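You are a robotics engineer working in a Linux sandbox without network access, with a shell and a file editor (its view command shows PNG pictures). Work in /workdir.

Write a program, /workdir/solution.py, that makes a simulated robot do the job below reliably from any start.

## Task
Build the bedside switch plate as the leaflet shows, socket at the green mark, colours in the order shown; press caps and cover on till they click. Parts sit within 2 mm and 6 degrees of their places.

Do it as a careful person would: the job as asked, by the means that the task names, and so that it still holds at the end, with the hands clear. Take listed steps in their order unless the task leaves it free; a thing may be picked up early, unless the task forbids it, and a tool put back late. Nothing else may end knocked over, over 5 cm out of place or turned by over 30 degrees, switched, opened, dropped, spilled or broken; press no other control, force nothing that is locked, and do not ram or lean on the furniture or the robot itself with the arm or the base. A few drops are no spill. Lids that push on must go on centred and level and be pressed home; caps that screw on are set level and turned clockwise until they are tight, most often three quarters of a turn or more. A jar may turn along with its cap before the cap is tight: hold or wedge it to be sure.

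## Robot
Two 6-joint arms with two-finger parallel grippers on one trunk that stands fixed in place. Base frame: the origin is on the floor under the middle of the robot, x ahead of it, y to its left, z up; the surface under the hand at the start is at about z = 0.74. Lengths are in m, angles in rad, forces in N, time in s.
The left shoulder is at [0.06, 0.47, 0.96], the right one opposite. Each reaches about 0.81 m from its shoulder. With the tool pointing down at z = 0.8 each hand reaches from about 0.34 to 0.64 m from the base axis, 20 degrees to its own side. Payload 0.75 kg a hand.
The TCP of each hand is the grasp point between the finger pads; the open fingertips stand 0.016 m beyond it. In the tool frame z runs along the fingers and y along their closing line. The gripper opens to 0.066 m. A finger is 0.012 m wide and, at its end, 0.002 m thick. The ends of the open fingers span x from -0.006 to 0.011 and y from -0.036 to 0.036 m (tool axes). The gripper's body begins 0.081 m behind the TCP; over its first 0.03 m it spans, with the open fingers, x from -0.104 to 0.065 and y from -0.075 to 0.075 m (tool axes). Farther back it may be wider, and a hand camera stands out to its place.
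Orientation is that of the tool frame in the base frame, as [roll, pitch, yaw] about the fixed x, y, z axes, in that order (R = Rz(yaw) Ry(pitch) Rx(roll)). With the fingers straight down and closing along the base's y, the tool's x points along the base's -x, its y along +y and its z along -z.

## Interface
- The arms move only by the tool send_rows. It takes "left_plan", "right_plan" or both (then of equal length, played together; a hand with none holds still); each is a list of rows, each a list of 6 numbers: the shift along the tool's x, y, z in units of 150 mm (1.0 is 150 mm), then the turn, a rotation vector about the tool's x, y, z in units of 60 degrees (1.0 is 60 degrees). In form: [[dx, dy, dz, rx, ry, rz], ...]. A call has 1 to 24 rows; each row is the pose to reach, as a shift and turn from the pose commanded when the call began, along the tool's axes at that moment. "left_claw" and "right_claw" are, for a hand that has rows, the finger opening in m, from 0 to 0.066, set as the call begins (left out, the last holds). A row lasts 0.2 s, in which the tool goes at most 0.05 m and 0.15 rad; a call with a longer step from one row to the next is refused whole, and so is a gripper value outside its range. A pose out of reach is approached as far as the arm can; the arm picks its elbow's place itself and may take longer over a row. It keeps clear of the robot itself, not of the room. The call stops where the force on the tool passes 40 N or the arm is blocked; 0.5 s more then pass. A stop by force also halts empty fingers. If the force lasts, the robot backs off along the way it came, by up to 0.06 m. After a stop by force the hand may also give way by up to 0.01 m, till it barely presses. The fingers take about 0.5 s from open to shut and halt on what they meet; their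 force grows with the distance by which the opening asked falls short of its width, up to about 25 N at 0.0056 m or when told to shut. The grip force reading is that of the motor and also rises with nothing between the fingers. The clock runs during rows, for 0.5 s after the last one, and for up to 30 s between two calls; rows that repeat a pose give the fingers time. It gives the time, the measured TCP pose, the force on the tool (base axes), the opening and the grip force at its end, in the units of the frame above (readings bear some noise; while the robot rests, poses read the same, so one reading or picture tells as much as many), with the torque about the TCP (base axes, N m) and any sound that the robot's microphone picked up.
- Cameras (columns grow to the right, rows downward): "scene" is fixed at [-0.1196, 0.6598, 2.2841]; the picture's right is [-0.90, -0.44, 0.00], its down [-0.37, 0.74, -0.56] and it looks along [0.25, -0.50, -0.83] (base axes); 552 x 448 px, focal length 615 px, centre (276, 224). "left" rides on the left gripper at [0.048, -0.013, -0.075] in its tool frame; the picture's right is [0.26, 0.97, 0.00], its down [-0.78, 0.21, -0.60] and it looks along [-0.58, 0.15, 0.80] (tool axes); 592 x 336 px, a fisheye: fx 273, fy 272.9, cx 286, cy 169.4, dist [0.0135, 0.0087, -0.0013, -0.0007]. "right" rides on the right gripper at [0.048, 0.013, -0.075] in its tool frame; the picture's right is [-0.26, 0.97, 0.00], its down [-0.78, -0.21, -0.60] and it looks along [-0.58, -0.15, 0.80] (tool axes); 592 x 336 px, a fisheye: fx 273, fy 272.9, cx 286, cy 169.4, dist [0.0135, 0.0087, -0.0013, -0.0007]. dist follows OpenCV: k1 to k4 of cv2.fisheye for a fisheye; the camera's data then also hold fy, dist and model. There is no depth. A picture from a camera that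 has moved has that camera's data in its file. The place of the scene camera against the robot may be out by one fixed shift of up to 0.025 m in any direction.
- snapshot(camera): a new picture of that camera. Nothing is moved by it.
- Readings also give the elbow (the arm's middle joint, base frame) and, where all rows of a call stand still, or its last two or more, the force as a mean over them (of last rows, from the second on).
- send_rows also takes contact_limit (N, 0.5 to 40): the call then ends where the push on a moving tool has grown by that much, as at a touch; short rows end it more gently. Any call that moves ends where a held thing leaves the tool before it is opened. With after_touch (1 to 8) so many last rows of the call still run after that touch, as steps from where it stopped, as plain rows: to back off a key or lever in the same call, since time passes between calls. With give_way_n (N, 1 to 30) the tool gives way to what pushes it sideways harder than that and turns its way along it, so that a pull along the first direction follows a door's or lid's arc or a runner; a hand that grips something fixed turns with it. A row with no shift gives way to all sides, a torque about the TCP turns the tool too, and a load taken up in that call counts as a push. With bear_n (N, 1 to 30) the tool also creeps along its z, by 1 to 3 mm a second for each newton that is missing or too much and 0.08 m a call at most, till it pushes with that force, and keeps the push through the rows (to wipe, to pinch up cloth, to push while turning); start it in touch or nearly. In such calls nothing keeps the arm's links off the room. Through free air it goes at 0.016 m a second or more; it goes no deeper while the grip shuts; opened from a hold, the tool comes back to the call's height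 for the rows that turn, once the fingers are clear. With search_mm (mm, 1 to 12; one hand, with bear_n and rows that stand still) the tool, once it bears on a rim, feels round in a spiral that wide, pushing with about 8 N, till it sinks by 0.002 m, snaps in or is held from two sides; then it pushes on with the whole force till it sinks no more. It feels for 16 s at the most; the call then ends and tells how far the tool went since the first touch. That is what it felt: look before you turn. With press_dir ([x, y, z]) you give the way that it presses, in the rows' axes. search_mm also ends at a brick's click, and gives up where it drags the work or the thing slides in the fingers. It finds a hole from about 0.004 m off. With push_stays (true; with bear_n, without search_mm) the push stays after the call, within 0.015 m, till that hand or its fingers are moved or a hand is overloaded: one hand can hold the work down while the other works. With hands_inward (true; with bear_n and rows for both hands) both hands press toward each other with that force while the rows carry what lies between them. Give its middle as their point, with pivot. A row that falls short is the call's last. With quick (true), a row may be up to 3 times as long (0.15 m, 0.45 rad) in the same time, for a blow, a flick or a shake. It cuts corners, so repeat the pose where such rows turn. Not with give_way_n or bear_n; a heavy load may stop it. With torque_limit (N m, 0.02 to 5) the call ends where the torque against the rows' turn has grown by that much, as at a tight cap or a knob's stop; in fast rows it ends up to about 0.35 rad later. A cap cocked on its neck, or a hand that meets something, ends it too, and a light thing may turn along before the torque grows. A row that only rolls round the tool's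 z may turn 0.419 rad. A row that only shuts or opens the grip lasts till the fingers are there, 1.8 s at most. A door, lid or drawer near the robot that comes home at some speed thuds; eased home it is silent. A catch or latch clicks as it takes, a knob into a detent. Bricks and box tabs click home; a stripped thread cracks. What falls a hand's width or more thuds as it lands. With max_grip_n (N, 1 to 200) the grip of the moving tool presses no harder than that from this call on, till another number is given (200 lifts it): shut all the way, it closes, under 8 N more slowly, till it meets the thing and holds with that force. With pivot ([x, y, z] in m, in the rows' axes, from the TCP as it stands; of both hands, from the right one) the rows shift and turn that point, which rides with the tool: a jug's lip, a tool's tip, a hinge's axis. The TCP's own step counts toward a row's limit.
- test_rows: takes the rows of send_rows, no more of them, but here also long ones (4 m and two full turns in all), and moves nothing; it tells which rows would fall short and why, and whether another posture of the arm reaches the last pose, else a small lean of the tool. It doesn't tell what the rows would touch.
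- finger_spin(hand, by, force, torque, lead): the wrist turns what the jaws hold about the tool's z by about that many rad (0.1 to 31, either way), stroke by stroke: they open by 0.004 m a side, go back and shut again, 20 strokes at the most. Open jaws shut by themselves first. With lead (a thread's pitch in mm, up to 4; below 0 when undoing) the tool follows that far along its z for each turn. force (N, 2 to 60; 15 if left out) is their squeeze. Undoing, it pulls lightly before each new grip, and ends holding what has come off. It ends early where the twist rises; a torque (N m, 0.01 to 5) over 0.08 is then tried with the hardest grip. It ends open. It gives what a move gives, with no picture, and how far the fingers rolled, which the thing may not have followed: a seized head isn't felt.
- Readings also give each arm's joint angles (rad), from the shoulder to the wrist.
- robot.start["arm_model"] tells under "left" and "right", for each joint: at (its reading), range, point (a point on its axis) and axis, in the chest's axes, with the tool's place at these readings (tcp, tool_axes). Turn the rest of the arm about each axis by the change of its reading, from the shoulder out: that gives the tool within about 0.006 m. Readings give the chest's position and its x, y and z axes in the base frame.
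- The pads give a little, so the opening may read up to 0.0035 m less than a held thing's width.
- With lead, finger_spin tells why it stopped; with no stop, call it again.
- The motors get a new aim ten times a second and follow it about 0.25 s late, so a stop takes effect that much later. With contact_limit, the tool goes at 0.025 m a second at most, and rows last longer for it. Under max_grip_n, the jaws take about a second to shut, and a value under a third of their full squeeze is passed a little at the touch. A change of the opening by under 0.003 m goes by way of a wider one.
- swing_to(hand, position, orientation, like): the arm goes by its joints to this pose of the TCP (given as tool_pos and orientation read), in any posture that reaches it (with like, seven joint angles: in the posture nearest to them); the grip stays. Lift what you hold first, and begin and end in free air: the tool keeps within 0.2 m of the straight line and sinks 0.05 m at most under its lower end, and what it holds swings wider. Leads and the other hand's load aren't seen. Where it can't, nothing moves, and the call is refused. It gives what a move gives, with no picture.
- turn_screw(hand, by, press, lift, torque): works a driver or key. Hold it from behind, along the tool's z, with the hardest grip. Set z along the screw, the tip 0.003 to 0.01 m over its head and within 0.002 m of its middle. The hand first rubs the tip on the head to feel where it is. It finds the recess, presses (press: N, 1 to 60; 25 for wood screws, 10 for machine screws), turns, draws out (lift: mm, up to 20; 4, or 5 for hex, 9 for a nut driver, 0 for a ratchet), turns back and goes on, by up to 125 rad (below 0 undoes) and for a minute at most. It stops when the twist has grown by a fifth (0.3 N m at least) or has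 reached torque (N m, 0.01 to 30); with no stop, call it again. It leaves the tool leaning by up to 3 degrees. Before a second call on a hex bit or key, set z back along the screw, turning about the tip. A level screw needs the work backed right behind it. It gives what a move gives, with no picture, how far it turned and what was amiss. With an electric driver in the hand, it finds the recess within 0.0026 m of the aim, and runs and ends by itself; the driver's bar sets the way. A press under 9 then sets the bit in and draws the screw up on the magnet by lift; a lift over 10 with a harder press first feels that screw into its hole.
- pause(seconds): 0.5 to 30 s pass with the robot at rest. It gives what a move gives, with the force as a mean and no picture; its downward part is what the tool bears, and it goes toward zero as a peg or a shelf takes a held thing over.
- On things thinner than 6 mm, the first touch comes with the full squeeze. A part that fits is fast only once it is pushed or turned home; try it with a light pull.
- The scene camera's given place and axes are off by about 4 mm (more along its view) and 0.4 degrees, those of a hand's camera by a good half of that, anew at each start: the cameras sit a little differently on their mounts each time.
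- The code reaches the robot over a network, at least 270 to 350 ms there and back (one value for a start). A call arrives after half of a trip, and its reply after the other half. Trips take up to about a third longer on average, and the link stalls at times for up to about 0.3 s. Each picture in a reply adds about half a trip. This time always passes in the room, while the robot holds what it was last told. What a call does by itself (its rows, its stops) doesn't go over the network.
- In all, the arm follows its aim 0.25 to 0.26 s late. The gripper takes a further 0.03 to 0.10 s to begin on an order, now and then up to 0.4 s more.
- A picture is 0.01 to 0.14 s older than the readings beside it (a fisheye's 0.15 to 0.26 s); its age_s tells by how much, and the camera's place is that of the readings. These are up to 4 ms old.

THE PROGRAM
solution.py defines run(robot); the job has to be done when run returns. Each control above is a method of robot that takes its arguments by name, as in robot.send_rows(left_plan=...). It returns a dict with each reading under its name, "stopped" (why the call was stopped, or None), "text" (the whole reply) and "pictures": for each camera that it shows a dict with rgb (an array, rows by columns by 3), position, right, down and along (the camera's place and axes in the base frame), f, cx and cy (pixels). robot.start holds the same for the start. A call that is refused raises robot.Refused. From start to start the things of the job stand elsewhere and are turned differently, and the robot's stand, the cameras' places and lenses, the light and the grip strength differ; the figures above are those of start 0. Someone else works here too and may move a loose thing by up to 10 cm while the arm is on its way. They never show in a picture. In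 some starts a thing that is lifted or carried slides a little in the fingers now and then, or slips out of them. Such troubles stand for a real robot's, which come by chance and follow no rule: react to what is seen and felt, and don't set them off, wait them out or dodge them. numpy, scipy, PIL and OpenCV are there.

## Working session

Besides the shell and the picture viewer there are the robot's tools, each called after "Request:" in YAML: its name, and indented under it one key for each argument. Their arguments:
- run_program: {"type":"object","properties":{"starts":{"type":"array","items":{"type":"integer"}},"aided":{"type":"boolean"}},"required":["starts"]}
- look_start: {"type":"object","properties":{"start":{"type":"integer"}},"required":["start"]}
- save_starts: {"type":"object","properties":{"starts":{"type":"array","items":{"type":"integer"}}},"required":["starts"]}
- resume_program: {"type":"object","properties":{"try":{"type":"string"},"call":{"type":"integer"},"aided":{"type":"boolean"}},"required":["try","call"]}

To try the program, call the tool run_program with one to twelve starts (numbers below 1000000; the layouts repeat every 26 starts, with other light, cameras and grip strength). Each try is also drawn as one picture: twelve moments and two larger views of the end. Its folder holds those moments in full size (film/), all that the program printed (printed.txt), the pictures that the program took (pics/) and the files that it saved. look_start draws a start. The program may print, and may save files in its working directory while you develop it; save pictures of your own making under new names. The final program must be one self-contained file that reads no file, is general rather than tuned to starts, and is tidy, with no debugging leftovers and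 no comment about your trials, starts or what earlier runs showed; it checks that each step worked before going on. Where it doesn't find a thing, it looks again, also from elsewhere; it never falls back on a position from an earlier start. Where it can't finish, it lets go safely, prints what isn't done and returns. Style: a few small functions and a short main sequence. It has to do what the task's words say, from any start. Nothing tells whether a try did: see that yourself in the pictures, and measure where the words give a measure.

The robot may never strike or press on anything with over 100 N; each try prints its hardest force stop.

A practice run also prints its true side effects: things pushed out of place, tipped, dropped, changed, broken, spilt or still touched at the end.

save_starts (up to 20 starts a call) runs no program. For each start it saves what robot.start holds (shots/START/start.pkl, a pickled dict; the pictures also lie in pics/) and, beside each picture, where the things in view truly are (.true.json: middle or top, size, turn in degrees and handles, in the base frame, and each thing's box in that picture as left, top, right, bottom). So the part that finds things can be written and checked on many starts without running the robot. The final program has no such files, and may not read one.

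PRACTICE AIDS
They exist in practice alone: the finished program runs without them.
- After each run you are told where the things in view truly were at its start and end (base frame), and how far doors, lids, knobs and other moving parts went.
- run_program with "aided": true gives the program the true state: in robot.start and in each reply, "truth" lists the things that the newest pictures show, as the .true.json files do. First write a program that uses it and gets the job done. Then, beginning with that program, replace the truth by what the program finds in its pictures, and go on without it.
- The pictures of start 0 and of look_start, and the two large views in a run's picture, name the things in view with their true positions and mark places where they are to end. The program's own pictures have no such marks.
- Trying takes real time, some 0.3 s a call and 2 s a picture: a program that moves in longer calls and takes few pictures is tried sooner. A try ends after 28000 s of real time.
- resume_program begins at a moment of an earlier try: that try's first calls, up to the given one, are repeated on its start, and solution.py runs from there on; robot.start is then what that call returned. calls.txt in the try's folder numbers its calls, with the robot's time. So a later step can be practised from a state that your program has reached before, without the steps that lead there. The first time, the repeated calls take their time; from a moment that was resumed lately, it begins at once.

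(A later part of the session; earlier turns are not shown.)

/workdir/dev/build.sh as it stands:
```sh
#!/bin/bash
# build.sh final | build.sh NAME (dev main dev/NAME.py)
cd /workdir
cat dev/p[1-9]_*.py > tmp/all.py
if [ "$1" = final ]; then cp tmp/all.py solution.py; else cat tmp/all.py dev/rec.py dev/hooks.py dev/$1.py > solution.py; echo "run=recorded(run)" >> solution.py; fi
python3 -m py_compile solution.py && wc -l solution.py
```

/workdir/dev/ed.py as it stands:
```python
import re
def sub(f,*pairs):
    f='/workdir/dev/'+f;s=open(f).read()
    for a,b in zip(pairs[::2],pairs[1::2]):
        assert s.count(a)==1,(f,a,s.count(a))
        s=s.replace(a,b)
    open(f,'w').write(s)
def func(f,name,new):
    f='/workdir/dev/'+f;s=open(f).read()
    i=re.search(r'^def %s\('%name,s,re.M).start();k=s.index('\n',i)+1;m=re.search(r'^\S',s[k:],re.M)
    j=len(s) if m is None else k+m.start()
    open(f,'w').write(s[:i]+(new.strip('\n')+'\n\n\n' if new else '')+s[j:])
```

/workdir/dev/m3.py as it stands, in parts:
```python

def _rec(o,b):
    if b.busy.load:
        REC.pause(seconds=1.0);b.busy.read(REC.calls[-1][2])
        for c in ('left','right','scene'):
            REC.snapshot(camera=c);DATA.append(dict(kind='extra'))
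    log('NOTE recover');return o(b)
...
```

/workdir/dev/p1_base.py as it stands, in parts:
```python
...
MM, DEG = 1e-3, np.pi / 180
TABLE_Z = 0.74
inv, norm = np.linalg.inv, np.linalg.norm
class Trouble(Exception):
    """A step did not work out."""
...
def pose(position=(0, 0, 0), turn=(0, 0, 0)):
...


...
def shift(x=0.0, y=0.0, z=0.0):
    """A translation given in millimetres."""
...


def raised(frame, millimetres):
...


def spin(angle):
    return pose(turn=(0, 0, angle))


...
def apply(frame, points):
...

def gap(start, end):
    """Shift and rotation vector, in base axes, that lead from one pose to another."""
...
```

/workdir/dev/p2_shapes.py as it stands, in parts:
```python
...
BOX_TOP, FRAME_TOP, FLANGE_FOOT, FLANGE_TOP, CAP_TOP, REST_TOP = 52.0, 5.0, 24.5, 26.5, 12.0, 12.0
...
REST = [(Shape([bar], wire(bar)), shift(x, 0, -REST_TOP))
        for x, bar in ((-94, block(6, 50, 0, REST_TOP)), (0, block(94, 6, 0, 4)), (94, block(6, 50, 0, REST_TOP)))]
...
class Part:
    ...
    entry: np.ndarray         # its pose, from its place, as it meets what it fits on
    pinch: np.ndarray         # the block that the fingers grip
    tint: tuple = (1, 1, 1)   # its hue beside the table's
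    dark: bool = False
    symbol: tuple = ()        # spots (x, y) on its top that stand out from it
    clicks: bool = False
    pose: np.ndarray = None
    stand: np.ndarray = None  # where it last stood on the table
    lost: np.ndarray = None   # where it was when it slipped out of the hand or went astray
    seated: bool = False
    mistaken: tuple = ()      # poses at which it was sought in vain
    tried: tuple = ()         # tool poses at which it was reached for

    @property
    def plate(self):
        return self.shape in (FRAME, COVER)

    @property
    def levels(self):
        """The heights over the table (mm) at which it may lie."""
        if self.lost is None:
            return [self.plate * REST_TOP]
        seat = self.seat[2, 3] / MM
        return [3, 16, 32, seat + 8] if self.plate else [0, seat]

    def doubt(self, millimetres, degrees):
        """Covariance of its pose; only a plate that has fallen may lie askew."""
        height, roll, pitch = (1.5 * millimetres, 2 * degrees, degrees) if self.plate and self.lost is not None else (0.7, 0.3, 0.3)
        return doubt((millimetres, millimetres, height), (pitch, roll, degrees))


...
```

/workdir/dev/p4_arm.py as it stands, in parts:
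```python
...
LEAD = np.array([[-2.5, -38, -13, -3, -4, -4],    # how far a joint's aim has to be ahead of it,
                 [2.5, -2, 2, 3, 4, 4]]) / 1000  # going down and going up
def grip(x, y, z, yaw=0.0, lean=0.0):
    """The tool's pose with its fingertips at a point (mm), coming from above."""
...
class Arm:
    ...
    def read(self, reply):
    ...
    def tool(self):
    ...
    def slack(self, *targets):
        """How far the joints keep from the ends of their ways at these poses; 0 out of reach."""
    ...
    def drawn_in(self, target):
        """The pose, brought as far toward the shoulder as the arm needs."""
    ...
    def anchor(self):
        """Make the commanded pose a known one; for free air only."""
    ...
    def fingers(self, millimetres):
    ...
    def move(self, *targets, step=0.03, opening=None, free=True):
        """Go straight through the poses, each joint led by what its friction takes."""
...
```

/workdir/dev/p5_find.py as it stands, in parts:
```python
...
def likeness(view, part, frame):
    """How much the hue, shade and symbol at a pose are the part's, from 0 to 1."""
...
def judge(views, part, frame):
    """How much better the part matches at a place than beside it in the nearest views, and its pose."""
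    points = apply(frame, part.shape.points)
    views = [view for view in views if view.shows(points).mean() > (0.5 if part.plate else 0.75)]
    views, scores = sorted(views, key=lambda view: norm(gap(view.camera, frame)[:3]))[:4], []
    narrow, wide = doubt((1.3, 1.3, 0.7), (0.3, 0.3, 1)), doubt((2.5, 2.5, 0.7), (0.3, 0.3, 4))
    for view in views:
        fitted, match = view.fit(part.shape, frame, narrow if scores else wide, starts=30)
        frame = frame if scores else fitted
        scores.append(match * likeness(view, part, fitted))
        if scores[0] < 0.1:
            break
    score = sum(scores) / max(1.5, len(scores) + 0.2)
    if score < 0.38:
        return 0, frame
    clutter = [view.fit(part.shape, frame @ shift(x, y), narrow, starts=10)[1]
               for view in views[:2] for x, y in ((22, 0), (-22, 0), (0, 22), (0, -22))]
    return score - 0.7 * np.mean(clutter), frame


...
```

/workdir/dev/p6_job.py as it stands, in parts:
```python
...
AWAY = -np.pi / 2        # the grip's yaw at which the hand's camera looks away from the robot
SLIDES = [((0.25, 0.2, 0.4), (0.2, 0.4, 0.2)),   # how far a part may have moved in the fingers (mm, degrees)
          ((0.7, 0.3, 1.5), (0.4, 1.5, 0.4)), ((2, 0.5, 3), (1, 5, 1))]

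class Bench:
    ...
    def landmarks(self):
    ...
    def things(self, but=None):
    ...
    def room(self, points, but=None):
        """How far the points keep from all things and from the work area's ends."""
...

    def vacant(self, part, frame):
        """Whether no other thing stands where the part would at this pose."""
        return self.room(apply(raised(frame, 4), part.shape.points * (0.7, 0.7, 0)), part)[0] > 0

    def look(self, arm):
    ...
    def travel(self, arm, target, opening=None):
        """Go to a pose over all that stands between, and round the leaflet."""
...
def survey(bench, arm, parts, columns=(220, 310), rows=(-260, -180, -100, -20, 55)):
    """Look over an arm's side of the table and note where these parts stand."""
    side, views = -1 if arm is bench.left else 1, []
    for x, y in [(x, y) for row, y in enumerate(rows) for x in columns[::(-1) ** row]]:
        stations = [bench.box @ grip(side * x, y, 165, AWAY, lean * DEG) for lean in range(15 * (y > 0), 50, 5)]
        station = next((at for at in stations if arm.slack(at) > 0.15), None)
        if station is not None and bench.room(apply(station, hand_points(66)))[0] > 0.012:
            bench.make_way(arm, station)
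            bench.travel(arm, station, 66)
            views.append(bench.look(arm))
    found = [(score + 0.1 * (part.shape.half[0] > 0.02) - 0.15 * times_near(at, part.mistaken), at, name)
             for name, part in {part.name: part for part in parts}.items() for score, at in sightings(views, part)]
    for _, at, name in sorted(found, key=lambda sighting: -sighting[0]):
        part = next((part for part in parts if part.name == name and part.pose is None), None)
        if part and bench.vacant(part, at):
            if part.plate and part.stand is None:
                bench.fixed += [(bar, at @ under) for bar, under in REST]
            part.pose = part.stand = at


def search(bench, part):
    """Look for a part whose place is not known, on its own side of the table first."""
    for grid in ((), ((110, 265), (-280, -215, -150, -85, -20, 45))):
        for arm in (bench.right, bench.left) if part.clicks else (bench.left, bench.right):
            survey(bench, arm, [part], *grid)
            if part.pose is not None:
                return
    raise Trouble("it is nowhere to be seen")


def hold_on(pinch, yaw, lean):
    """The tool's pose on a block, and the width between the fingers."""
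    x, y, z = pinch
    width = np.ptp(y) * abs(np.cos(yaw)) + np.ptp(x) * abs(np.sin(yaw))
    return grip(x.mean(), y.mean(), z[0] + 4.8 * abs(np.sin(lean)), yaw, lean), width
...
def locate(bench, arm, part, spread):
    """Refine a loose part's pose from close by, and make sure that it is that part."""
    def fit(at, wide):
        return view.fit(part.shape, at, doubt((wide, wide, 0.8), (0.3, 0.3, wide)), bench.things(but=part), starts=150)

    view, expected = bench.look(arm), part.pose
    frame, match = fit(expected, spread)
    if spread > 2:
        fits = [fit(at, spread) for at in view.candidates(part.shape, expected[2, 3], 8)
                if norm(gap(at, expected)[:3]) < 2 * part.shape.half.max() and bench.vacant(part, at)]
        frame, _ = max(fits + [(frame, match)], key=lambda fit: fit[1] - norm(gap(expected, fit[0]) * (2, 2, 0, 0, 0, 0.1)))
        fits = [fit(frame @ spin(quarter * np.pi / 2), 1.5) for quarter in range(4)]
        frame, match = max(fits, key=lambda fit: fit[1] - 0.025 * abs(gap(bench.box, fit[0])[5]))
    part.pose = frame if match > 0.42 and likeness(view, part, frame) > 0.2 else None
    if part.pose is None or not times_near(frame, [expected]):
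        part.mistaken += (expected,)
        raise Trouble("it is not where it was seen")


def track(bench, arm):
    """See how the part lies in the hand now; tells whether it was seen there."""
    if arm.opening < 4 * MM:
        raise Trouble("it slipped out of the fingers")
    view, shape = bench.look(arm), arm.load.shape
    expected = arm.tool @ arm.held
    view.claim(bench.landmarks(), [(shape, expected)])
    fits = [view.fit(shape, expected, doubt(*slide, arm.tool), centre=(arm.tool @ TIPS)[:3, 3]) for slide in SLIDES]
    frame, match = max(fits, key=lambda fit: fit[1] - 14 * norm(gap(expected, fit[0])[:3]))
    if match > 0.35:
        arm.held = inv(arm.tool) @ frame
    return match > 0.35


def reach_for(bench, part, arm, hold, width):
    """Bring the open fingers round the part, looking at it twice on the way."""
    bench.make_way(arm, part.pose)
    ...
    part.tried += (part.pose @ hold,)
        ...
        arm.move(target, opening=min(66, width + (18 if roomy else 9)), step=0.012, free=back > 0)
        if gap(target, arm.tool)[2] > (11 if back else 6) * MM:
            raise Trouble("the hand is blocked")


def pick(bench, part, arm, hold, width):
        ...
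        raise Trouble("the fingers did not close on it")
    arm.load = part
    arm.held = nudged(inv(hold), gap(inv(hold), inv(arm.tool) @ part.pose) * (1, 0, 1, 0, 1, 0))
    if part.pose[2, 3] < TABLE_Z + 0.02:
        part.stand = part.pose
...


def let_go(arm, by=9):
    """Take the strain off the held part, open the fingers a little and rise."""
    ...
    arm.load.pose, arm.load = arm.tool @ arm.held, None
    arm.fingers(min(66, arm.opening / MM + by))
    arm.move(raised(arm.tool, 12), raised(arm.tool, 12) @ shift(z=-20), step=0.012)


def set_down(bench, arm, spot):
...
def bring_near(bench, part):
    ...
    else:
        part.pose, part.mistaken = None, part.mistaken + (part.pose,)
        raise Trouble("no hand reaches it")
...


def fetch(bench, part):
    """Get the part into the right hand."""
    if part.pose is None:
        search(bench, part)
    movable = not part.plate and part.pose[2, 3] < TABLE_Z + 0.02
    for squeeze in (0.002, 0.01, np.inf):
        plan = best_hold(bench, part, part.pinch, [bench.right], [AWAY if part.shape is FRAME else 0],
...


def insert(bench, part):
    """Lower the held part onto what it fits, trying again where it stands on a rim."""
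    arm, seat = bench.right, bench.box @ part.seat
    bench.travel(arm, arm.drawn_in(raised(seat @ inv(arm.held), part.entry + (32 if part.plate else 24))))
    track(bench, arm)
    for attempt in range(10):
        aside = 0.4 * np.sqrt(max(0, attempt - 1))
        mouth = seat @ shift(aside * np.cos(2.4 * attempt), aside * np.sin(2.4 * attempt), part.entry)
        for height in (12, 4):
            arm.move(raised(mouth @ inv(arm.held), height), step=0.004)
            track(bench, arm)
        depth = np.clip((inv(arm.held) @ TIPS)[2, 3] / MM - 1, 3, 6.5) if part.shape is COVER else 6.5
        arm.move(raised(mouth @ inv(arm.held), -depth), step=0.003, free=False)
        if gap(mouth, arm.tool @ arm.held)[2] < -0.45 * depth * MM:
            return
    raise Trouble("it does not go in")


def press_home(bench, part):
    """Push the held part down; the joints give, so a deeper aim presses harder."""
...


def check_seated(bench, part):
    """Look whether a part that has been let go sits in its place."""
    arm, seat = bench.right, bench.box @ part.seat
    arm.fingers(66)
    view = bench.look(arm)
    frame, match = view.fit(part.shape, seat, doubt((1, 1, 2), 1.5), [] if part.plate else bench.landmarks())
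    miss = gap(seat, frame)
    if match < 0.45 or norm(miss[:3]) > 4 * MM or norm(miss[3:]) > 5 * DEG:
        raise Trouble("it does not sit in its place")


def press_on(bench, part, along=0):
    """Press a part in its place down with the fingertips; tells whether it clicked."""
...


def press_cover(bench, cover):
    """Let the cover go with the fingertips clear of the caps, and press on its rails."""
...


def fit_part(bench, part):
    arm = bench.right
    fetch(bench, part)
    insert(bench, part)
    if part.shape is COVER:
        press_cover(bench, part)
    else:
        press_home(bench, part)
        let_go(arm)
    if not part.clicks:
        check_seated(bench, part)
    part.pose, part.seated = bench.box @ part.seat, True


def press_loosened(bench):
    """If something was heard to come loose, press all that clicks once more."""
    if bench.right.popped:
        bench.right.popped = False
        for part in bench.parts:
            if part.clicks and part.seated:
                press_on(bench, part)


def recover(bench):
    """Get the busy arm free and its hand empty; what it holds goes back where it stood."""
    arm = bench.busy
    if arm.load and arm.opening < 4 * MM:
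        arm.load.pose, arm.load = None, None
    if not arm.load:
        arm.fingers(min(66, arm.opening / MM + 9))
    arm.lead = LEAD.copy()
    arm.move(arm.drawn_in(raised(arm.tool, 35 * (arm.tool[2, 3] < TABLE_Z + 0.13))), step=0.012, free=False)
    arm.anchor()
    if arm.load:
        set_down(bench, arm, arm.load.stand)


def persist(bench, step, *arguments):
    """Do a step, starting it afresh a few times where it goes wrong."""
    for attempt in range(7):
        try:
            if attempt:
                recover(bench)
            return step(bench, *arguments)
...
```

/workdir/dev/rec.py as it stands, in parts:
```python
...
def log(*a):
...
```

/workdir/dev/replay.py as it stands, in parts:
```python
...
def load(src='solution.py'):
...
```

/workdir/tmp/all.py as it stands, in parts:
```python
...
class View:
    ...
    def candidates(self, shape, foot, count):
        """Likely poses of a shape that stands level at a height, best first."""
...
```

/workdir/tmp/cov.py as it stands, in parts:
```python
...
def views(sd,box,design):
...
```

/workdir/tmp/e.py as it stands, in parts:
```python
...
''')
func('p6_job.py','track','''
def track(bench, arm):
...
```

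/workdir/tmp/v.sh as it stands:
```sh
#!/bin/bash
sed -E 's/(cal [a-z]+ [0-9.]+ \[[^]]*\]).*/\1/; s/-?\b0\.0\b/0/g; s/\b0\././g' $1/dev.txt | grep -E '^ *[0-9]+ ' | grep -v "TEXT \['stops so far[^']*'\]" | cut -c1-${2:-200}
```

```bash
cd /workdir/dev && python3 - <<'EOF'
from ed import *
sub('p2_shapes.py',
'''    lost: np.ndarray = None   # where it was when it slipped out of the hand or went astray
''','''    lost: np.ndarray = None   # where it was before it slipped out of the hand or went missing
''',
'''    def doubt(self, millimetres, degrees):
        """Covariance of its pose; only a plate that has fallen may lie askew."""
        height, roll, pitch = (1.5 * millimetres, 2 * degrees, degrees) if self.plate and self.lost is not None else (0.7, 0.3, 0.3)
        return doubt((millimetres, millimetres, height), (pitch, roll, degrees))
''','''    @property
    def may_lean(self):
        return self.plate and self.lost is not None

    def doubt(self, frame, millimetres, degrees):
        """Covariance of a guess at its pose."""
        height, roll, pitch = (1.5 * millimetres, 2 * degrees, degrees) if self.may_lean else (0.7, 0.3, 0.3)
        return doubt((millimetres, millimetres, height), (roll, pitch, degrees), frame)

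    def lose(self, frame):
        self.pose, self.lost = None, frame
''')
sub('p5_find.py',
'''    narrow, wide = doubt((1.3, 1.3, 0.7), (0.3, 0.3, 1)), doubt((2.5, 2.5, 0.7), (0.3, 0.3, 4))
''','''    narrow, wide = doubt((1.3, 1.3, 0.7), (0.3, 0.3, 1)), part.doubt(frame, 2.5, 4)
    for view in views[:2] * part.may_lean:
        frame, _ = max((view.fit(part.shape, frame @ pose(turn=(roll, 0, 0)), 2 * wide) for roll in (-0.3, 0, 0.3)),
                       key=lambda fit: fit[1])
''',
'''    for view in views:
        for guess in view.candidates(part.shape, TABLE_Z + part.plate * REST_TOP * MM, 4 if part.plate else 20):''',
'''    for view, level in product(views, part.levels):
        for guess in view.candidates(part.shape, TABLE_Z + level * MM, 4 if part.plate else 20):''')
sub('p6_job.py',
'''SLIDES = [((0.25, 0.2, 0.4), (0.2, 0.4, 0.2)),   # how far a part may have moved in the fingers (mm, degrees)
          ((0.7, 0.3, 1.5), (0.4, 1.5, 0.4)), ((2, 0.5, 3), (1, 5, 1))]''',
'''SLIDES = [((0.25, 0.2, 0.4), 0.2),   # how far a part may have moved in the fingers (mm, degrees)
          ((0.7, 0.3, 2.5), 0.3), ((2, 0.5, 3), (1, 5, 1))]''',
'''    def vacant(self, part, frame):
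        """Whether no other thing stands where the part would at this pose."""
        return self.room(apply(raised(frame, 4), part.shape.points * (0.7, 0.7, 0)), part)[0] > 0
''','''    def in_place(self, part, frame):
        miss = apply(inv(self.box @ part.seat) @ frame, part.shape.points) - part.shape.points
        return norm(miss, axis=1).max() < 5.5 * MM

    def can_be(self, part, frame):
        """Whether the part can be at this pose: where no other thing stands, or where it may have fallen."""
        if part.may_lean or not on_table(frame):
            return part.may_lean or self.in_place(part, frame) and norm(gap(part.lost, frame)[:2]) < 0.02
        return self.room(apply(raised(frame, 4), part.shape.points * (0.7, 0.7, 0)), part)[0] > 0
''',
'''        if part and bench.vacant(part, at):
            if part.plate and part.stand is None:
                bench.fixed += [(bar, at @ under) for bar, under in REST]
            part.pose = part.stand = at
''','''        if part and bench.can_be(part, at):
            part.pose = at
            if part.stand is None:
                part.stand = at
                bench.fixed += [(bar, at @ under) for bar, under in REST * part.plate]
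''',
"and bench.vacant(part, at)]","and bench.can_be(part, at)]",
"return view.fit(part.shape, at, doubt((wide, wide, 0.8), (0.3, 0.3, wide)), bench.things(but=part), starts=150)",
"return view.fit(part.shape, at, part.doubt(at, wide, wide), bench.things(but=part), starts=150)",
'''    part.pose = frame if match > 0.42 and likeness(view, part, frame) > 0.2 else None
    if part.pose''','''    part.pose = frame
    if match < 0.42 or likeness(view, part, frame) < 0.2:
        part.lose(expected)
    if part.pose''',
"    if spread > 2:\n","    if spread > 2 and on_table(expected):\n",
'''    frame, match = max(fits, key=lambda fit: fit[1] - 14 * norm(gap(expected, fit[0])[:3]))
''','''    frame, match = max(fits, key=lambda fit: fit[1] - norm(gap(expected, fit[0]).reshape(2, 3), axis=1) @ (14, 1))
''',
"(11 if back else 6) * MM","(11 if back else 7) * MM",
"if part.pose[2, 3] < TABLE_Z + 0.02:","if on_table(part.pose):",
"part.pose, part.mistaken = None, part.mistaken + (part.pose,)","part.mistaken += (part.pose,)\n        part.lose(part.pose)",
'''    if part.pose is None:
        search(bench, part)
    movable = not part.plate and part.pose[2, 3] < TABLE_Z + 0.02
''','''    movable = not part.plate and on_table(part.pose)
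''')
sub('p1_base.py','''def spin(angle):''','''def on_table(frame):
    return frame[2, 3] < TABLE_Z + 0.02


def spin(angle):''')
func('p6_job.py','search','''
def search(bench, part):
    """Look for a part round where it was lost, then on its own side of the table, then all over."""
    arms = (bench.right, bench.left) if part.clicks else (bench.left, bench.right)
    rounds = [(arm, grid) for grid in ((), ((110, 265), (-280, -215, -150, -85, -20, 45))) for arm in arms]
    if part.lost is not None:
        x, y, _ = apply(inv(bench.box), part.lost[:3, 3]) / MM
        rounds.insert(0, (bench.right, ((x - 50, x + 50), (y - 100, y - 40))))
    for arm, grid in rounds:
        survey(bench, arm, [part], *grid)
        if part.pose is not None:
            return
    raise Trouble("it is nowhere to be seen")
''')
func('p6_job.py','insert','''
def insert(bench, part):
    """Lower the held part onto what it fits, trying again where it stands on a rim."""
    arm, seat = bench.right, bench.box @ part.seat
    bench.travel(arm, arm.drawn_in(raised(seat @ part.entry @ inv(arm.held), 30 if part.plate else 24)))
    track(bench, arm)
    for attempt in range(10):
        aside = 0.4 * np.sqrt(max(0, attempt - 1))
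        mouth = seat @ shift(aside * np.cos(2.4 * attempt), aside * np.sin(2.4 * attempt)) @ part.entry
        for height in (12, 4):
            arm.move(raised(mouth @ inv(arm.held), height), step=0.004)
            track(bench, arm)
        arm.move(raised(mouth @ inv(arm.held), -6.5), step=0.003, free=False)
        if arm.clicked or gap(mouth, arm.tool @ arm.held)[2] < -2.9 * MM:
            return
    raise Trouble("it does not go in")
''')
func('p6_job.py','press_home','''
def push_home(bench, part):
    """Push the held part down; the joints give, so an aim beyond its place presses gently."""
    arm = bench.right
    arm.move(raised(arm.tool, gap(arm.tool @ arm.held, bench.box @ part.seat)[2] / MM - 5), step=0.005, free=False)
''')
func('p6_job.py','check_seated','''
def check_seated(bench, part):
    """Look whether a part that has been let go sits in its place."""
    bench.right.fingers(66)
    view = bench.look(bench.right)
    frame, match = view.fit(part.shape, bench.box @ part.seat, doubt((1, 1, 2), 1.5), [] if part.plate else bench.landmarks())
    if match < 0.45 or not bench.in_place(part, frame):
        raise Trouble("it does not sit in its place")
''')
func('p6_job.py','press_on','''
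def press_on(bench, part):
    """Press a part in its place down with the fingertips till it clicks; the cover is pressed on its rails."""
    arm, opening = bench.right, 62 if part.plate else 14
    for along, depth in ((0, 9), (0, 14), (-70, 14), (70, 14), (0, 17)) if part.plate else ((0, 9), (0, 14), (0, 17)):
        tops = [bench.box @ part.seat @ grip(along, 0, part.shape.height / MM, 0, lean * DEG) for lean in (0, 6, 12)]
        top = next((at for at in tops if arm.slack(at) > 0.45), tops[-1])
        if norm(gap(arm.tool, top)[3:]) > 0.5:
            bench.travel(arm, arm.drawn_in(raised(top, 40)))
        arm.move(raised(top, 22), opening=opening)
        arm.move(raised(top, -depth), step=0.004, free=False)
        arm.move(raised(top, 24), step=0.012)
        if arm.clicked:
            return
''')
func('p6_job.py','press_cover','')
func('p6_job.py','fit_part','''
def fit_part(bench, part):
    arm = bench.right
    if part.pose is None:
        search(bench, part)
    if not bench.in_place(part, part.pose):
        fetch(bench, part)
        insert(bench, part)
        if part.clicks:
            let_go(arm)
        else:
            push_home(bench, part)
            let_go(arm)
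            check_seated(bench, part)
    if part.clicks:
        press_on(bench, part)
        if not arm.clicked:
            raise Trouble("it did not click")
    part.pose, part.seated = bench.box @ part.seat, True
''')
func('p6_job.py','press_loosened','''
def press_loosened(bench):
    """If something was heard to come loose, press all that clicks once more."""
    arm = bench.right
    if arm.popped:
        arm.popped = False
        for part in bench.parts:
            if part.clicks and part.seated:
                arm.clicked = False
                press_on(bench, part)
''')
func('p6_job.py','recover','''
def recover(bench):
    """Get the busy arm free and its hand empty; what it holds goes back where it stood, unless it is caught."""
    arm = bench.busy
    try:
        arm.fingers(0 if arm.load else min(66, arm.opening / MM + 9))
        if arm.load and arm.opening < 4 * MM:
            arm.load.lose(arm.tool @ arm.held)
            arm.load = None
        arm.lead = LEAD.copy()
        arm.move(arm.drawn_in(raised(arm.tool, 35 * (arm.tool[2, 3] < TABLE_Z + 0.13))), step=0.012, free=False)
        arm.anchor()
        if arm.load:
            set_down(bench, arm, arm.load.stand)
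    finally:
        arm.load = None
        for part in bench.parts:
            if not (part.seated or part.pose is None or on_table(part.pose)):
                part.lose(part.pose)
''')
EOF
cd ..; grep -h "NOTE p" runs/016*/dev.txt | awk '{print $4,$5}' | sort | uniq -c | head -20; tmp/v.sh runs/016_start55 150 | grep -v ' cal ' | tail -32
```

```text
      4 cov 0
      4 cov 1
      1 soc 1
 537 track .94 [.4 -.5 -.3 .3 -.4 -.2]
 538 move r [528.2 -264.6 819.2] miss [-.6 -.3 .2 -.3 .3 -.1] F [-18 -7 3] o42.6
 539 TEXT ['heard: snap']
 539 move r [527.6 -264.9 812.7] miss [.9 .4 5.4 .1 -.2 -.1] F [3 2 11] o42.6
 540 move r [528.5 -264.6 818.1] miss [0 0 .3 0 0 0] F [-3 -1 2] o42.6
 542 move r [529.0 -265.5 850.8] miss [-.2 -.5 -2.7 -.3 .1 -.2] F [1 0 -7] o51.6
 542 PICK cover plate right [329 -325 752 0 0 -95] z [.001 .002 -1.000] 21.599999999999998
 543 move r [294.6 -319.3 828.7] miss [3.0 1.2 6.0 .4 -.8 -.1] F [11 6 -5] o66.1
 544 locate .87 [.1 2.2 -.9 .4 -.1 0]
 545 move r [296.6 -319.4 792.5] miss [.7 1.0 1.5 -.2 -.1 0] F [2 -0 6] o31.0
 546 locate .87 [-.8 -.2 .4 .1 -.1 0]
 547 move r [296.6 -318.5 772.8] miss [.9 .7 -.4 0 -.3 -.1] F [4 1 5] o31.0
 549 move r [297.1 -317.9 784.1] miss [1.6 1.6 1.4 .2 0 0] F [-3 -0 -12] o21.2
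 550 track .85 [.3 .3 .4 -.6 0 .2]
 551 move r [495.8 -185.2 863.3] miss [-1.9 -2.5 -6.1 -.5 .2 -.2] F [-18 -12 -1] o21.2
 552 track .84 [-1.6 -.3 -.2 .5 -.1 -.1]
 553 move r [496.2 -186.8 843.8] miss [-1.8 -2.0 -2.4 -.5 .2 -.3] F [4 3 5] o21.2
 554 track .78 [-.1 0 -.3 .1 -.1 0]
 555 move r [496.2 -187.0 836.1] miss [-2.3 -1.3 -3.3 -.5 .8 .3] F [-16 -10 2] o21.2
 556 track .82 [0 .1 .1 .1 0 0]
 557 move r [496.2 -187.0 828.6] miss [1.1 .5 0 .1 -.1 -.2] F [8 6 8] o21.2
 558 move r [497.3 -186.5 830.1] miss [-.1 0 -1.2 0 0 0] F [4 2 -5] o21.2
 559 move r [497.2 -186.5 830.1] miss [-.1 0 -1.0 0 0 0] F [5 3 -5] o21.2
 560 move r [497.1 -186.5 829.1] miss [.4 .3 -.3 .1 -.2 .1] F [5 3 -0] o21.2
 562 move r [497.1 -186.3 860.8] miss [-2.4 -1.7 -7.2 -.4 .8 0] F [-1 -0 -8] o26.1
 563 move r [530.5 -187.2 845.6] miss [-.8 -.7 .5 .2 .2 .1] F [-21 -12 0] o62.1
 564 TEXT ['heard: snap']
 564 move r [530.5 -187.2 814.6] miss [1.8 1.7 9.6 .5 -.3 0] F [2 2 16] o62.6
 565 move r [530.5 -187.2 847.6] miss [-.3 0 -3.1 -.3 .3 0] F [-2 -1 -8] o62.1
 565 NOTE p cov 1
 566 move r [415.8 -394.3 876.6] miss [2.8 1.0 6.6 .3 -1.2 .2] F [15 4 -2] o66.1
 567 move r [418.6 -393.3 953.2] miss [-.4 .7 2.0 .3 -.2 -.1] F [-0 1 -8] o66.1
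```

```bash
cd /workdir && for d in runs/01[456]*; do n=$(grep -c "heard: pop" $d/dev.txt); s=$(grep -c "heard: snap" $d/dev.txt); [ $n -gt 0 ] && echo $d $n $s; done; tmp/v.sh runs/016_start67 130 | grep -v ' cal ' | grep -B6 -A3 "pop" | head -24;  for s in 56 67 71; do tmp/v.sh runs/016_start$s 130 | grep -v ' cal ' | grep -B3 -A0 "p cov" | head -14; done
```

```text
runs/014_start39 3 11
runs/015_start64 1 9
runs/015_start67 2 8
runs/016_start55 1 9
runs/016_start61 1 4
 470 move r [483.0 -181.6 814.6] miss [1.9 -1.1 14.8 .1 -.4 .2] F [-2 -4 22] o62.3
 471 move r [483.0 -181.6 809.6] miss [2.2 -.7 19.8 .5 -.8 .2] F [-9 -9 26] o62.8
 472 move r [483.0 -181.6 847.6] miss [-.4 .3 -3.3 -.1 .1 -.3] F [1 0 -8] o61.9
 472 NOTE p cov 0
--
 474 move r [478.1 -111.8 814.6] miss [1.6 .8 17.8 .5 -.6 .1] F [3 2 25] o62.3
 475 move r [478.1 -111.8 809.6] miss [1.8 1.9 23.0 .9 -.9 0] F [-6 -6 26] o62.5
 476 move r [478.1 -111.8 847.6] miss [-.5 -1.9 -3.9 -.4 .1 0] F [2 2 -7] o61.9
 476 NOTE p cov 0
--
 479 TEXT ['heard: snap']
 479 move r [487.9 -251.5 809.6] miss [1.4 1.3 14.5 .6 -.8 .1] F [-6 -2 23] o63.4
 480 move r [487.9 -251.5 847.6] miss [1.9 .8 1.3 .2 -.5 .2] F [2 1 -7] o61.9
 480 NOTE p cov 1
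 488 move r [480.9 -174.4 814.6] miss [2.5 .1 19.8 .4 -1.1 .1] F [-6 -5 27] o62.8
 489 move r [480.9 -174.4 809.6] miss [3.3 .3 24.7 .6 -1.4 .2] F [-4 -3 34] o63.6
 490 move r [480.9 -174.4 847.6] miss [-1.5 -.5 -1.3 0 -.1 -.1] F [-1 -1 -7] o62.0
 490 NOTE p cov 0
--
 493 TEXT ['heard: snap']
 493 move r [481.6 -104.4 809.6] miss [2.4 2.4 14.4 1.1 -1.0 .1] F [3 3 18] o62.4
 494 move r [481.6 -104.4 847.6] miss [-.6 -.8 -6.3 -.5 .1 -.1] F [1 1 -8] o62.0
 494 NOTE p cov 1
 487 move r [484.0 -176.9 814.6] miss [1.5 .6 14.9 .4 -.8 .1] F [3 2 27] o62.8
 488 move r [484.0 -176.9 809.6] miss [1.8 1.0 20.0 .6 -1.0 .2] F [-5 -4 28] o62.8
 489 move r [484.0 -176.9 847.6] miss [-.6 -.7 -4.8 -.1 .1 0] F [-1 0 -8] o62.0
 489 NOTE p cov 0
--
 491 TEXT ['heard: snap']
 491 move r [478.3 -107.1 814.6] miss [1.1 3.4 9.2 .8 -.8 -.3] F [6 6 18] o62.0
 492 move r [478.3 -107.1 847.6] miss [-.3 -.1 -3.6 -.5 .3 0] F [0 2 -8] o62.0
 492 NOTE p cov 1
```

```bash
cd /workdir && for s in 016_start55 015_start64 015_start67 014_start39; do echo == $s; tmp/v.sh runs/$s 100 | grep -v ' cal ' | grep -m1 -B7 -A1 "pop" ; done
```

```text
== 016_start55
 367 move r [532.0 -123.0 837.9] miss [.1 .4 -4.0 .2 0 -.2] F [1 0 -8] o42.6
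 368 track .65 [.7 -.1 .7 0 -1.1 .2]
 369 move r [532.1 -122.6 829.2] miss [1.2 .1 .8 .2 -.3 -.2] F [18 12 -5] o42.6
 370 track .67 [-.7 -.2 -.3 .3 .9 -.5]
 371 move r [532.4 -123.0 818.9] miss [-.6 -.1 2.7 .3 -.2 -.2] F [-18 -11 2] o42.6
 372 TEXT ['heard: snap']
 372 move r [531.8 -123.1 812.4] miss [1.2 1.0 5.4 .1 -.4 0] F [3 2 7] o42.6
 373 TEXT ['heard: pop']
 373 move r [533.0 -122.1 817.8] miss [-.4 0 .9 -.1 .1 0] F [-12 -8 -2] o42.6
== 015_start64
 422 move r [526.8 -112.5 837.8] miss [-.8 -.9 -3.4 .1 .2 -.1] F [-0 1 -7] o42.7
 423 track .58 [.5 .3 .9 -.2 -4.2 -.2]
 424 move r [526.4 -113.3 828.9] miss [-.4 .2 -1.5 -.3 .2 -.1] F [24 17 -4] o42.7
 425 track .62 [.1 -.4 -.4 -.1 -.2 -.1]
 426 move r [526.8 -113.3 818.8] miss [.3 0 .2 0 0 -.2] F [4 3 5] o42.7
 427 TEXT ['heard: snap']
 427 move r [527.1 -113.4 812.3] miss [1.2 .3 5.5 .3 -.2 -.2] F [12 7 14] o42.4
 428 TEXT ['heard: pop']
 428 move r [528.3 -113.1 817.8] miss [-.1 .1 .5 0 -.1 0] F [-1 -2 1] o42.7
== 015_start67
 608 move r [480.5 -229.1 837.6] miss [-.4 .4 .4 0 -.2 .1] F [4 3 5] o42.5
 609 track .78 [.6 0 .9 -.1 .2 -.2]
 610 move r [480.5 -228.4 828.7] miss [-2.1 -1.5 -.8 -.2 .3 .2] F [-13 -7 2] o42.5
 611 track .75 [-.5 .2 .5 -.1 .2 -.1]
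 612 move r [480.2 -228.8 817.7] miss [-.2 -.2 -.1 -.2 .2 0] F [4 2 6] o42.5
 613 TEXT ['heard: snap']
 613 move r [480.0 -228.9 811.2] miss [.6 0 4.8 .1 -.3 0] F [6 4 16] o42.5
 614 TEXT ['heard: pop']
 614 move r [480.5 -228.9 816.0] miss [.1 .3 .1 .1 -.1 0] F [0 -0 2] o42.5
== 014_start39
 357 move r [484.1 -159.5 836.2] miss [1.0 -1.4 -.9 -.1 .1 -.1] F [1 1 -8] o42.6
 358 track .60 [-.5 -.3 .9 .1 3.0 -.1]
 359 move r [484.4 -159.1 827.0] miss [-.8 -1.8 -2.3 -.3 .2 -.2] F [-18 -15 1] o42.6
 360 track .60 [.4 0 0 0 -.3 -.2]
 361 move r [484.4 -158.8 816.5] miss [-.5 -.8 .3 -.2 0 .2] F [3 1 12] o42.6
 362 TEXT ['heard: snap']
 362 move r [483.9 -159.6 810.0] miss [.7 .3 6.6 .4 -.5 0] F [10 9 18] o42.6
 363 TEXT ['heard: pop']
 364 move r [484.9 -158.9 849.4] miss [-.9 -.8 -.1 .1 0 .2] F [-0 -1 -9] o51.3
```

```bash
cd /workdir/dev && python3 - <<'EOF'
from ed import *
sub('p2_shapes.py',"else [0, seat]","else [0, seat + 1, seat + self.entry[2, 3] / MM]")
sub('p6_job.py',
'''        if part.may_lean or not on_table(frame):
            return part.may_lean or self.in_place(part, frame) and norm(gap(part.lost, frame)[:2]) < 0.02
        return''','''        if part.may_lean:
            return True
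        if not on_table(frame):
            return all(norm(gap(frame, near)[:2]) < 0.011 for near in (part.lost, self.box @ part.seat))
        return''',
"    arm.load = part\n","    arm.load, arm.clicked = part, False\n",
"def let_go(arm, by=9):","def let_go(arm):",
"arm.opening / MM + by))","arm.opening / MM + 9))")
EOF
cd ..; dev/build.sh m3; seq 0 19|xargs -P2 -n2 python3 tmp/dry.py 2>&1 | cut -c1-220 | head -40
```

```text
1339 solution.py
EXC TypeError("int() argument must be a string, a bytes-like object or a real number, not 'NoneType'")
2 14s cl29@6 8 r0 l15 r0 r4 l0 r0 l0 r0 l0 r0 l25 r0 l10 r0 r0 []
EXC TypeError("int() argument must be a string, a bytes-like object or a real number, not 'NoneType'")
0 15s cl50@1 8 r0 l40 r0 l0 r0 r12 l5 r0 l5 r0 l5 r0 r25 r0 r0 []
a *a,**k: fn(orig,*a,**k)
  File "solution.py", line 1337, in _run
    o(robot);REC.snapshot(camera='scene') if type(REC.robot).__name__!='Offline' else 0
  File "solution.py", line 1212, in run
    persist(bench, fit_part, part)
  File "solution.py", line 1190, in persist
    return step(bench, *arguments)
  File "solution.py", line 1147, in fit_part
    press_on(bench, part)
  File "solution.py", line 1276, in <lambda>
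    orig=globals()[name]; globals()[name]=lambda *a,**k: fn(orig,*a,**k)
  File "solution.py", line 1328, in _po
    r=o(b,part,*a);log('NOTE','p',part.name[:3],int(r));return r
TypeError: int() argument must be a string, a bytes-like object or a real number, not 'NoneType'

EXC TypeError("int() argument must be a string, a bytes-like object or a real number, not 'NoneType'")
1 15s cl20@8 8 r0 l40 r0 r8 l0 r0 l0 r0 l0 r0 l0 r0 l20 r0 r12 []
a *a,**k: fn(orig,*a,**k)
  File "solution.py", line 1337, in _run
    o(robot);REC.snapshot(camera='scene') if type(REC.robot).__name__!='Offline' else 0
  File "solution.py", line 1212, in run
    persist(bench, fit_part, part)
  File "solution.py", line 1190, in persist
    return step(bench, *arguments)
  File "solution.py", line 1147, in fit_part
    press_on(bench, part)
  File "solution.py", line 1276, in <lambda>
    orig=globals()[name]; globals()[name]=lambda *a,**k: fn(orig,*a,**k)
  File "solution.py", line 1328, in _po
    r=o(b,part,*a);log('NOTE','p',part.name[:3],int(r));return r
TypeError: int() argument must be a string, a bytes-like object or a real number, not 'NoneType'

a *a,**k: fn(orig,*a,**k)
  File "solution.py", line 1337, in _run
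    o(robot);REC.snapshot(camera='scene') if type(REC.robot).__name__!='Offline' else 0
  File "solution.py", line 1212, in run
```

```bash
cd /workdir/dev && python3 - <<'EOF'
from ed import *
sub('m3.py',"r=o(b,part,*a);log('NOTE','p',part.name[:3],int(r));return r","n=len(REC.calls);c=b.right.clicked;o(b,part,*a);log('NOTE','p%d%d%d'%(c,b.right.clicked,(len(REC.calls)-n)//3))",
"""        REC.pause(seconds=1.0);b.busy.read(REC.calls[-1][2])
        for c in ('left','right','scene'):""","""        for c in (b.busy.side,'scene'):""")
EOF
cd ..; dev/build.sh m3; seq 0 19|xargs -P2 -n2 python3 tmp/dry.py 2>&1 | cut -c1-220 | head -24
```

```text
1338 solution.py
2 19s cl29@6 16 r0 l15 r0 r4 l0 r0 l0 r0 l0 r0 l25 r0 l10 r0 r0 r0 r0 r0 r24 r0 r0 r0 []
0 19s cl50@1 16 r0 l40 r0 l0 r0 r12 l5 r0 l5 r0 l5 r0 r25 r0 r0 r0 r0 r12 r8 r0 r0 r0 []
1 19s cl20@8 16 r0 l40 r0 r8 l0 r0 l0 r0 l0 r0 l0 r0 l20 r0 r12 r4 r0 r0 r0 r0 r0 r0 []
3 22s cl56@1 16 r0 l45 r12 r25 r4 l30 r0 l20 r0 l20 r0 l20 r0 l35 r0 r12 r0 r0 r0 r16 r0 r0 r0 []
4 19s cl35@6 16 r0 l15 r0 r12 r12 l0 r0 l0 r0 l45 r0 r30 r0 r0 r0 r0 r8 r8 r0 r0 r0 []
6 21s cl24@12 16 r0 l40 r0 r12 l0 r0 l0 r0 l0 r0 l0 r0 r30 r0 r0 r12 r0 r0 r25 r0 r0 r0 r0 []
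5 18s cl55@8 16 r0 l0 r0 r12 l0 r0 l5 r0 l5 r0 l5 r0 r30 r0 r0 r0 r0 r4 r4 r0 r0 r0 []
7 18s cl22@12 16 r0 l30 r0 r4 l0 r0 l0 r0 l0 r0 l25 r0 l30 r0 r0 r0 r0 r0 r8 r0 r0 r0 []
8 20s cl15@6 16 r0 l0 r0 r8 l0 r0 l0 r0 l0 r0 l45 r0 r35 r0 r4 r4 r0 r0 r12 r0 r0 r0 []
10 17s cl13@12 16 r0 l15 r0 r12 r12 r8 l5 r0 l35 r0 l0 r0 r0 r0 r0 r0 r10 r0 r0 r0 r0 []
9 20s cl40@10 16 r0 l55 r0 r8 l0 r0 l0 r0 l0 r0 l25 r0 r35 r0 r0 r12 r0 r12 r0 r0 r0 r0 []
11 19s cl26@8 16 r0 l40 r0 r8 l0 r0 l10 r0 l5 r0 l30 r0 r20 r0 r12 r0 r0 r12 r0 r0 r0 r0 []
12 22s cl25@8 16 r0 l20 r12 r25 r4 l25 r0 l20 r0 l25 r0 l20 r0 l45 r0 r25 r12 r0 r0 r4 r0 r0 r0 r0 []
14 24s cl4@12 16 r0 l40 r0 l20 r0 r8 l0 r0 l0 r0 l0 r0 r40 r0 r15 r0 r0 r0 r4 r0 r0 r0 r0 r0 []
13 19s cl42@10 16 r0 l10 r0 r12 l0 r0 l0 r0 l0 r0 l0 r0 l30 r0 r0 r0 r0 r4 r24 r0 r0 r0 []
15 20s cl21@10 16 r0 l25 r0 r8 l0 r0 l5 r0 l5 r0 l5 r0 l35 r0 r4 r0 r12 r0 r0 r0 r0 r0 []
16 17s cl22@8 16 r0 l15 r0 r8 r12 l10 r0 l5 r0 l10 r0 r25 r0 r0 r0 r0 r0 r24 r0 r0 r0 []
18 18s cl26@8 16 r0 l35 r0 r0 l0 r0 l0 r0 l0 r0 l0 r0 r12 r0 r8 r0 r0 r0 r0 r0 r0 []
17 19s cl43@10 16 r0 l20 r0 r0 l0 r0 l0 r0 l0 r0 l0 r0 r25 r0 r0 r0 r0 r12 r0 r0 r0 r0 []
19 18s cl34@8 16 r0 l15 r0 r12 l0 r0 l0 r0 l0 r0 l30 r0 r25 r0 r0 r4 r0 r0 r8 r0 r0 r0 []
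```

```bash
cd /workdir/dev && python3 - <<'EOF'
from ed import *
sub('p6_job.py','''        if norm(gap(arm.tool, top)[3:]) > 0.5:
            bench.travel(arm, arm.drawn_in(raised(top, 40)))
        arm.move(raised(top, 22), opening=opening)
''','''        bench.travel(arm, raised(top, 22), 62 if part.plate else 14)
''','''    arm, opening = bench.right, 62 if part.plate else 14
''','''    arm, part.pose = bench.right, bench.box @ part.seat
''',"tops = [bench.box @ part.seat @ grip(","tops = [part.pose @ grip(")
EOF
cd ..; dev/build.sh m3; echo 3 12 7 14|xargs -P2 -n2 python3 tmp/dry.py 2>&1 | cut -c1-220 | head -24; cp tmp/all.py tmp/sol_017.py
```

```text
1336 solution.py
7 19s cl22@12 16 r0 l30 r0 r4 l0 r0 l0 r0 l0 r0 l25 r0 l30 r0 r0 r0 r0 r0 r8 r0 r0 r0 []
3 23s cl56@1 16 r0 l45 r12 r25 r4 l30 r0 l20 r0 l20 r0 l20 r0 l35 r0 r12 r0 r0 r0 r16 r0 r0 r0 []
14 24s cl4@12 16 r0 l40 r0 l20 r0 r8 l0 r0 l0 r0 l0 r0 r40 r0 r15 r0 r0 r0 r4 r0 r0 r0 r0 r0 []
12 22s cl25@8 16 r0 l20 r12 r25 r4 l25 r0 l20 r0 l25 r0 l20 r0 l45 r0 r25 r12 r0 r0 r4 r0 r0 r0 r0 []
```

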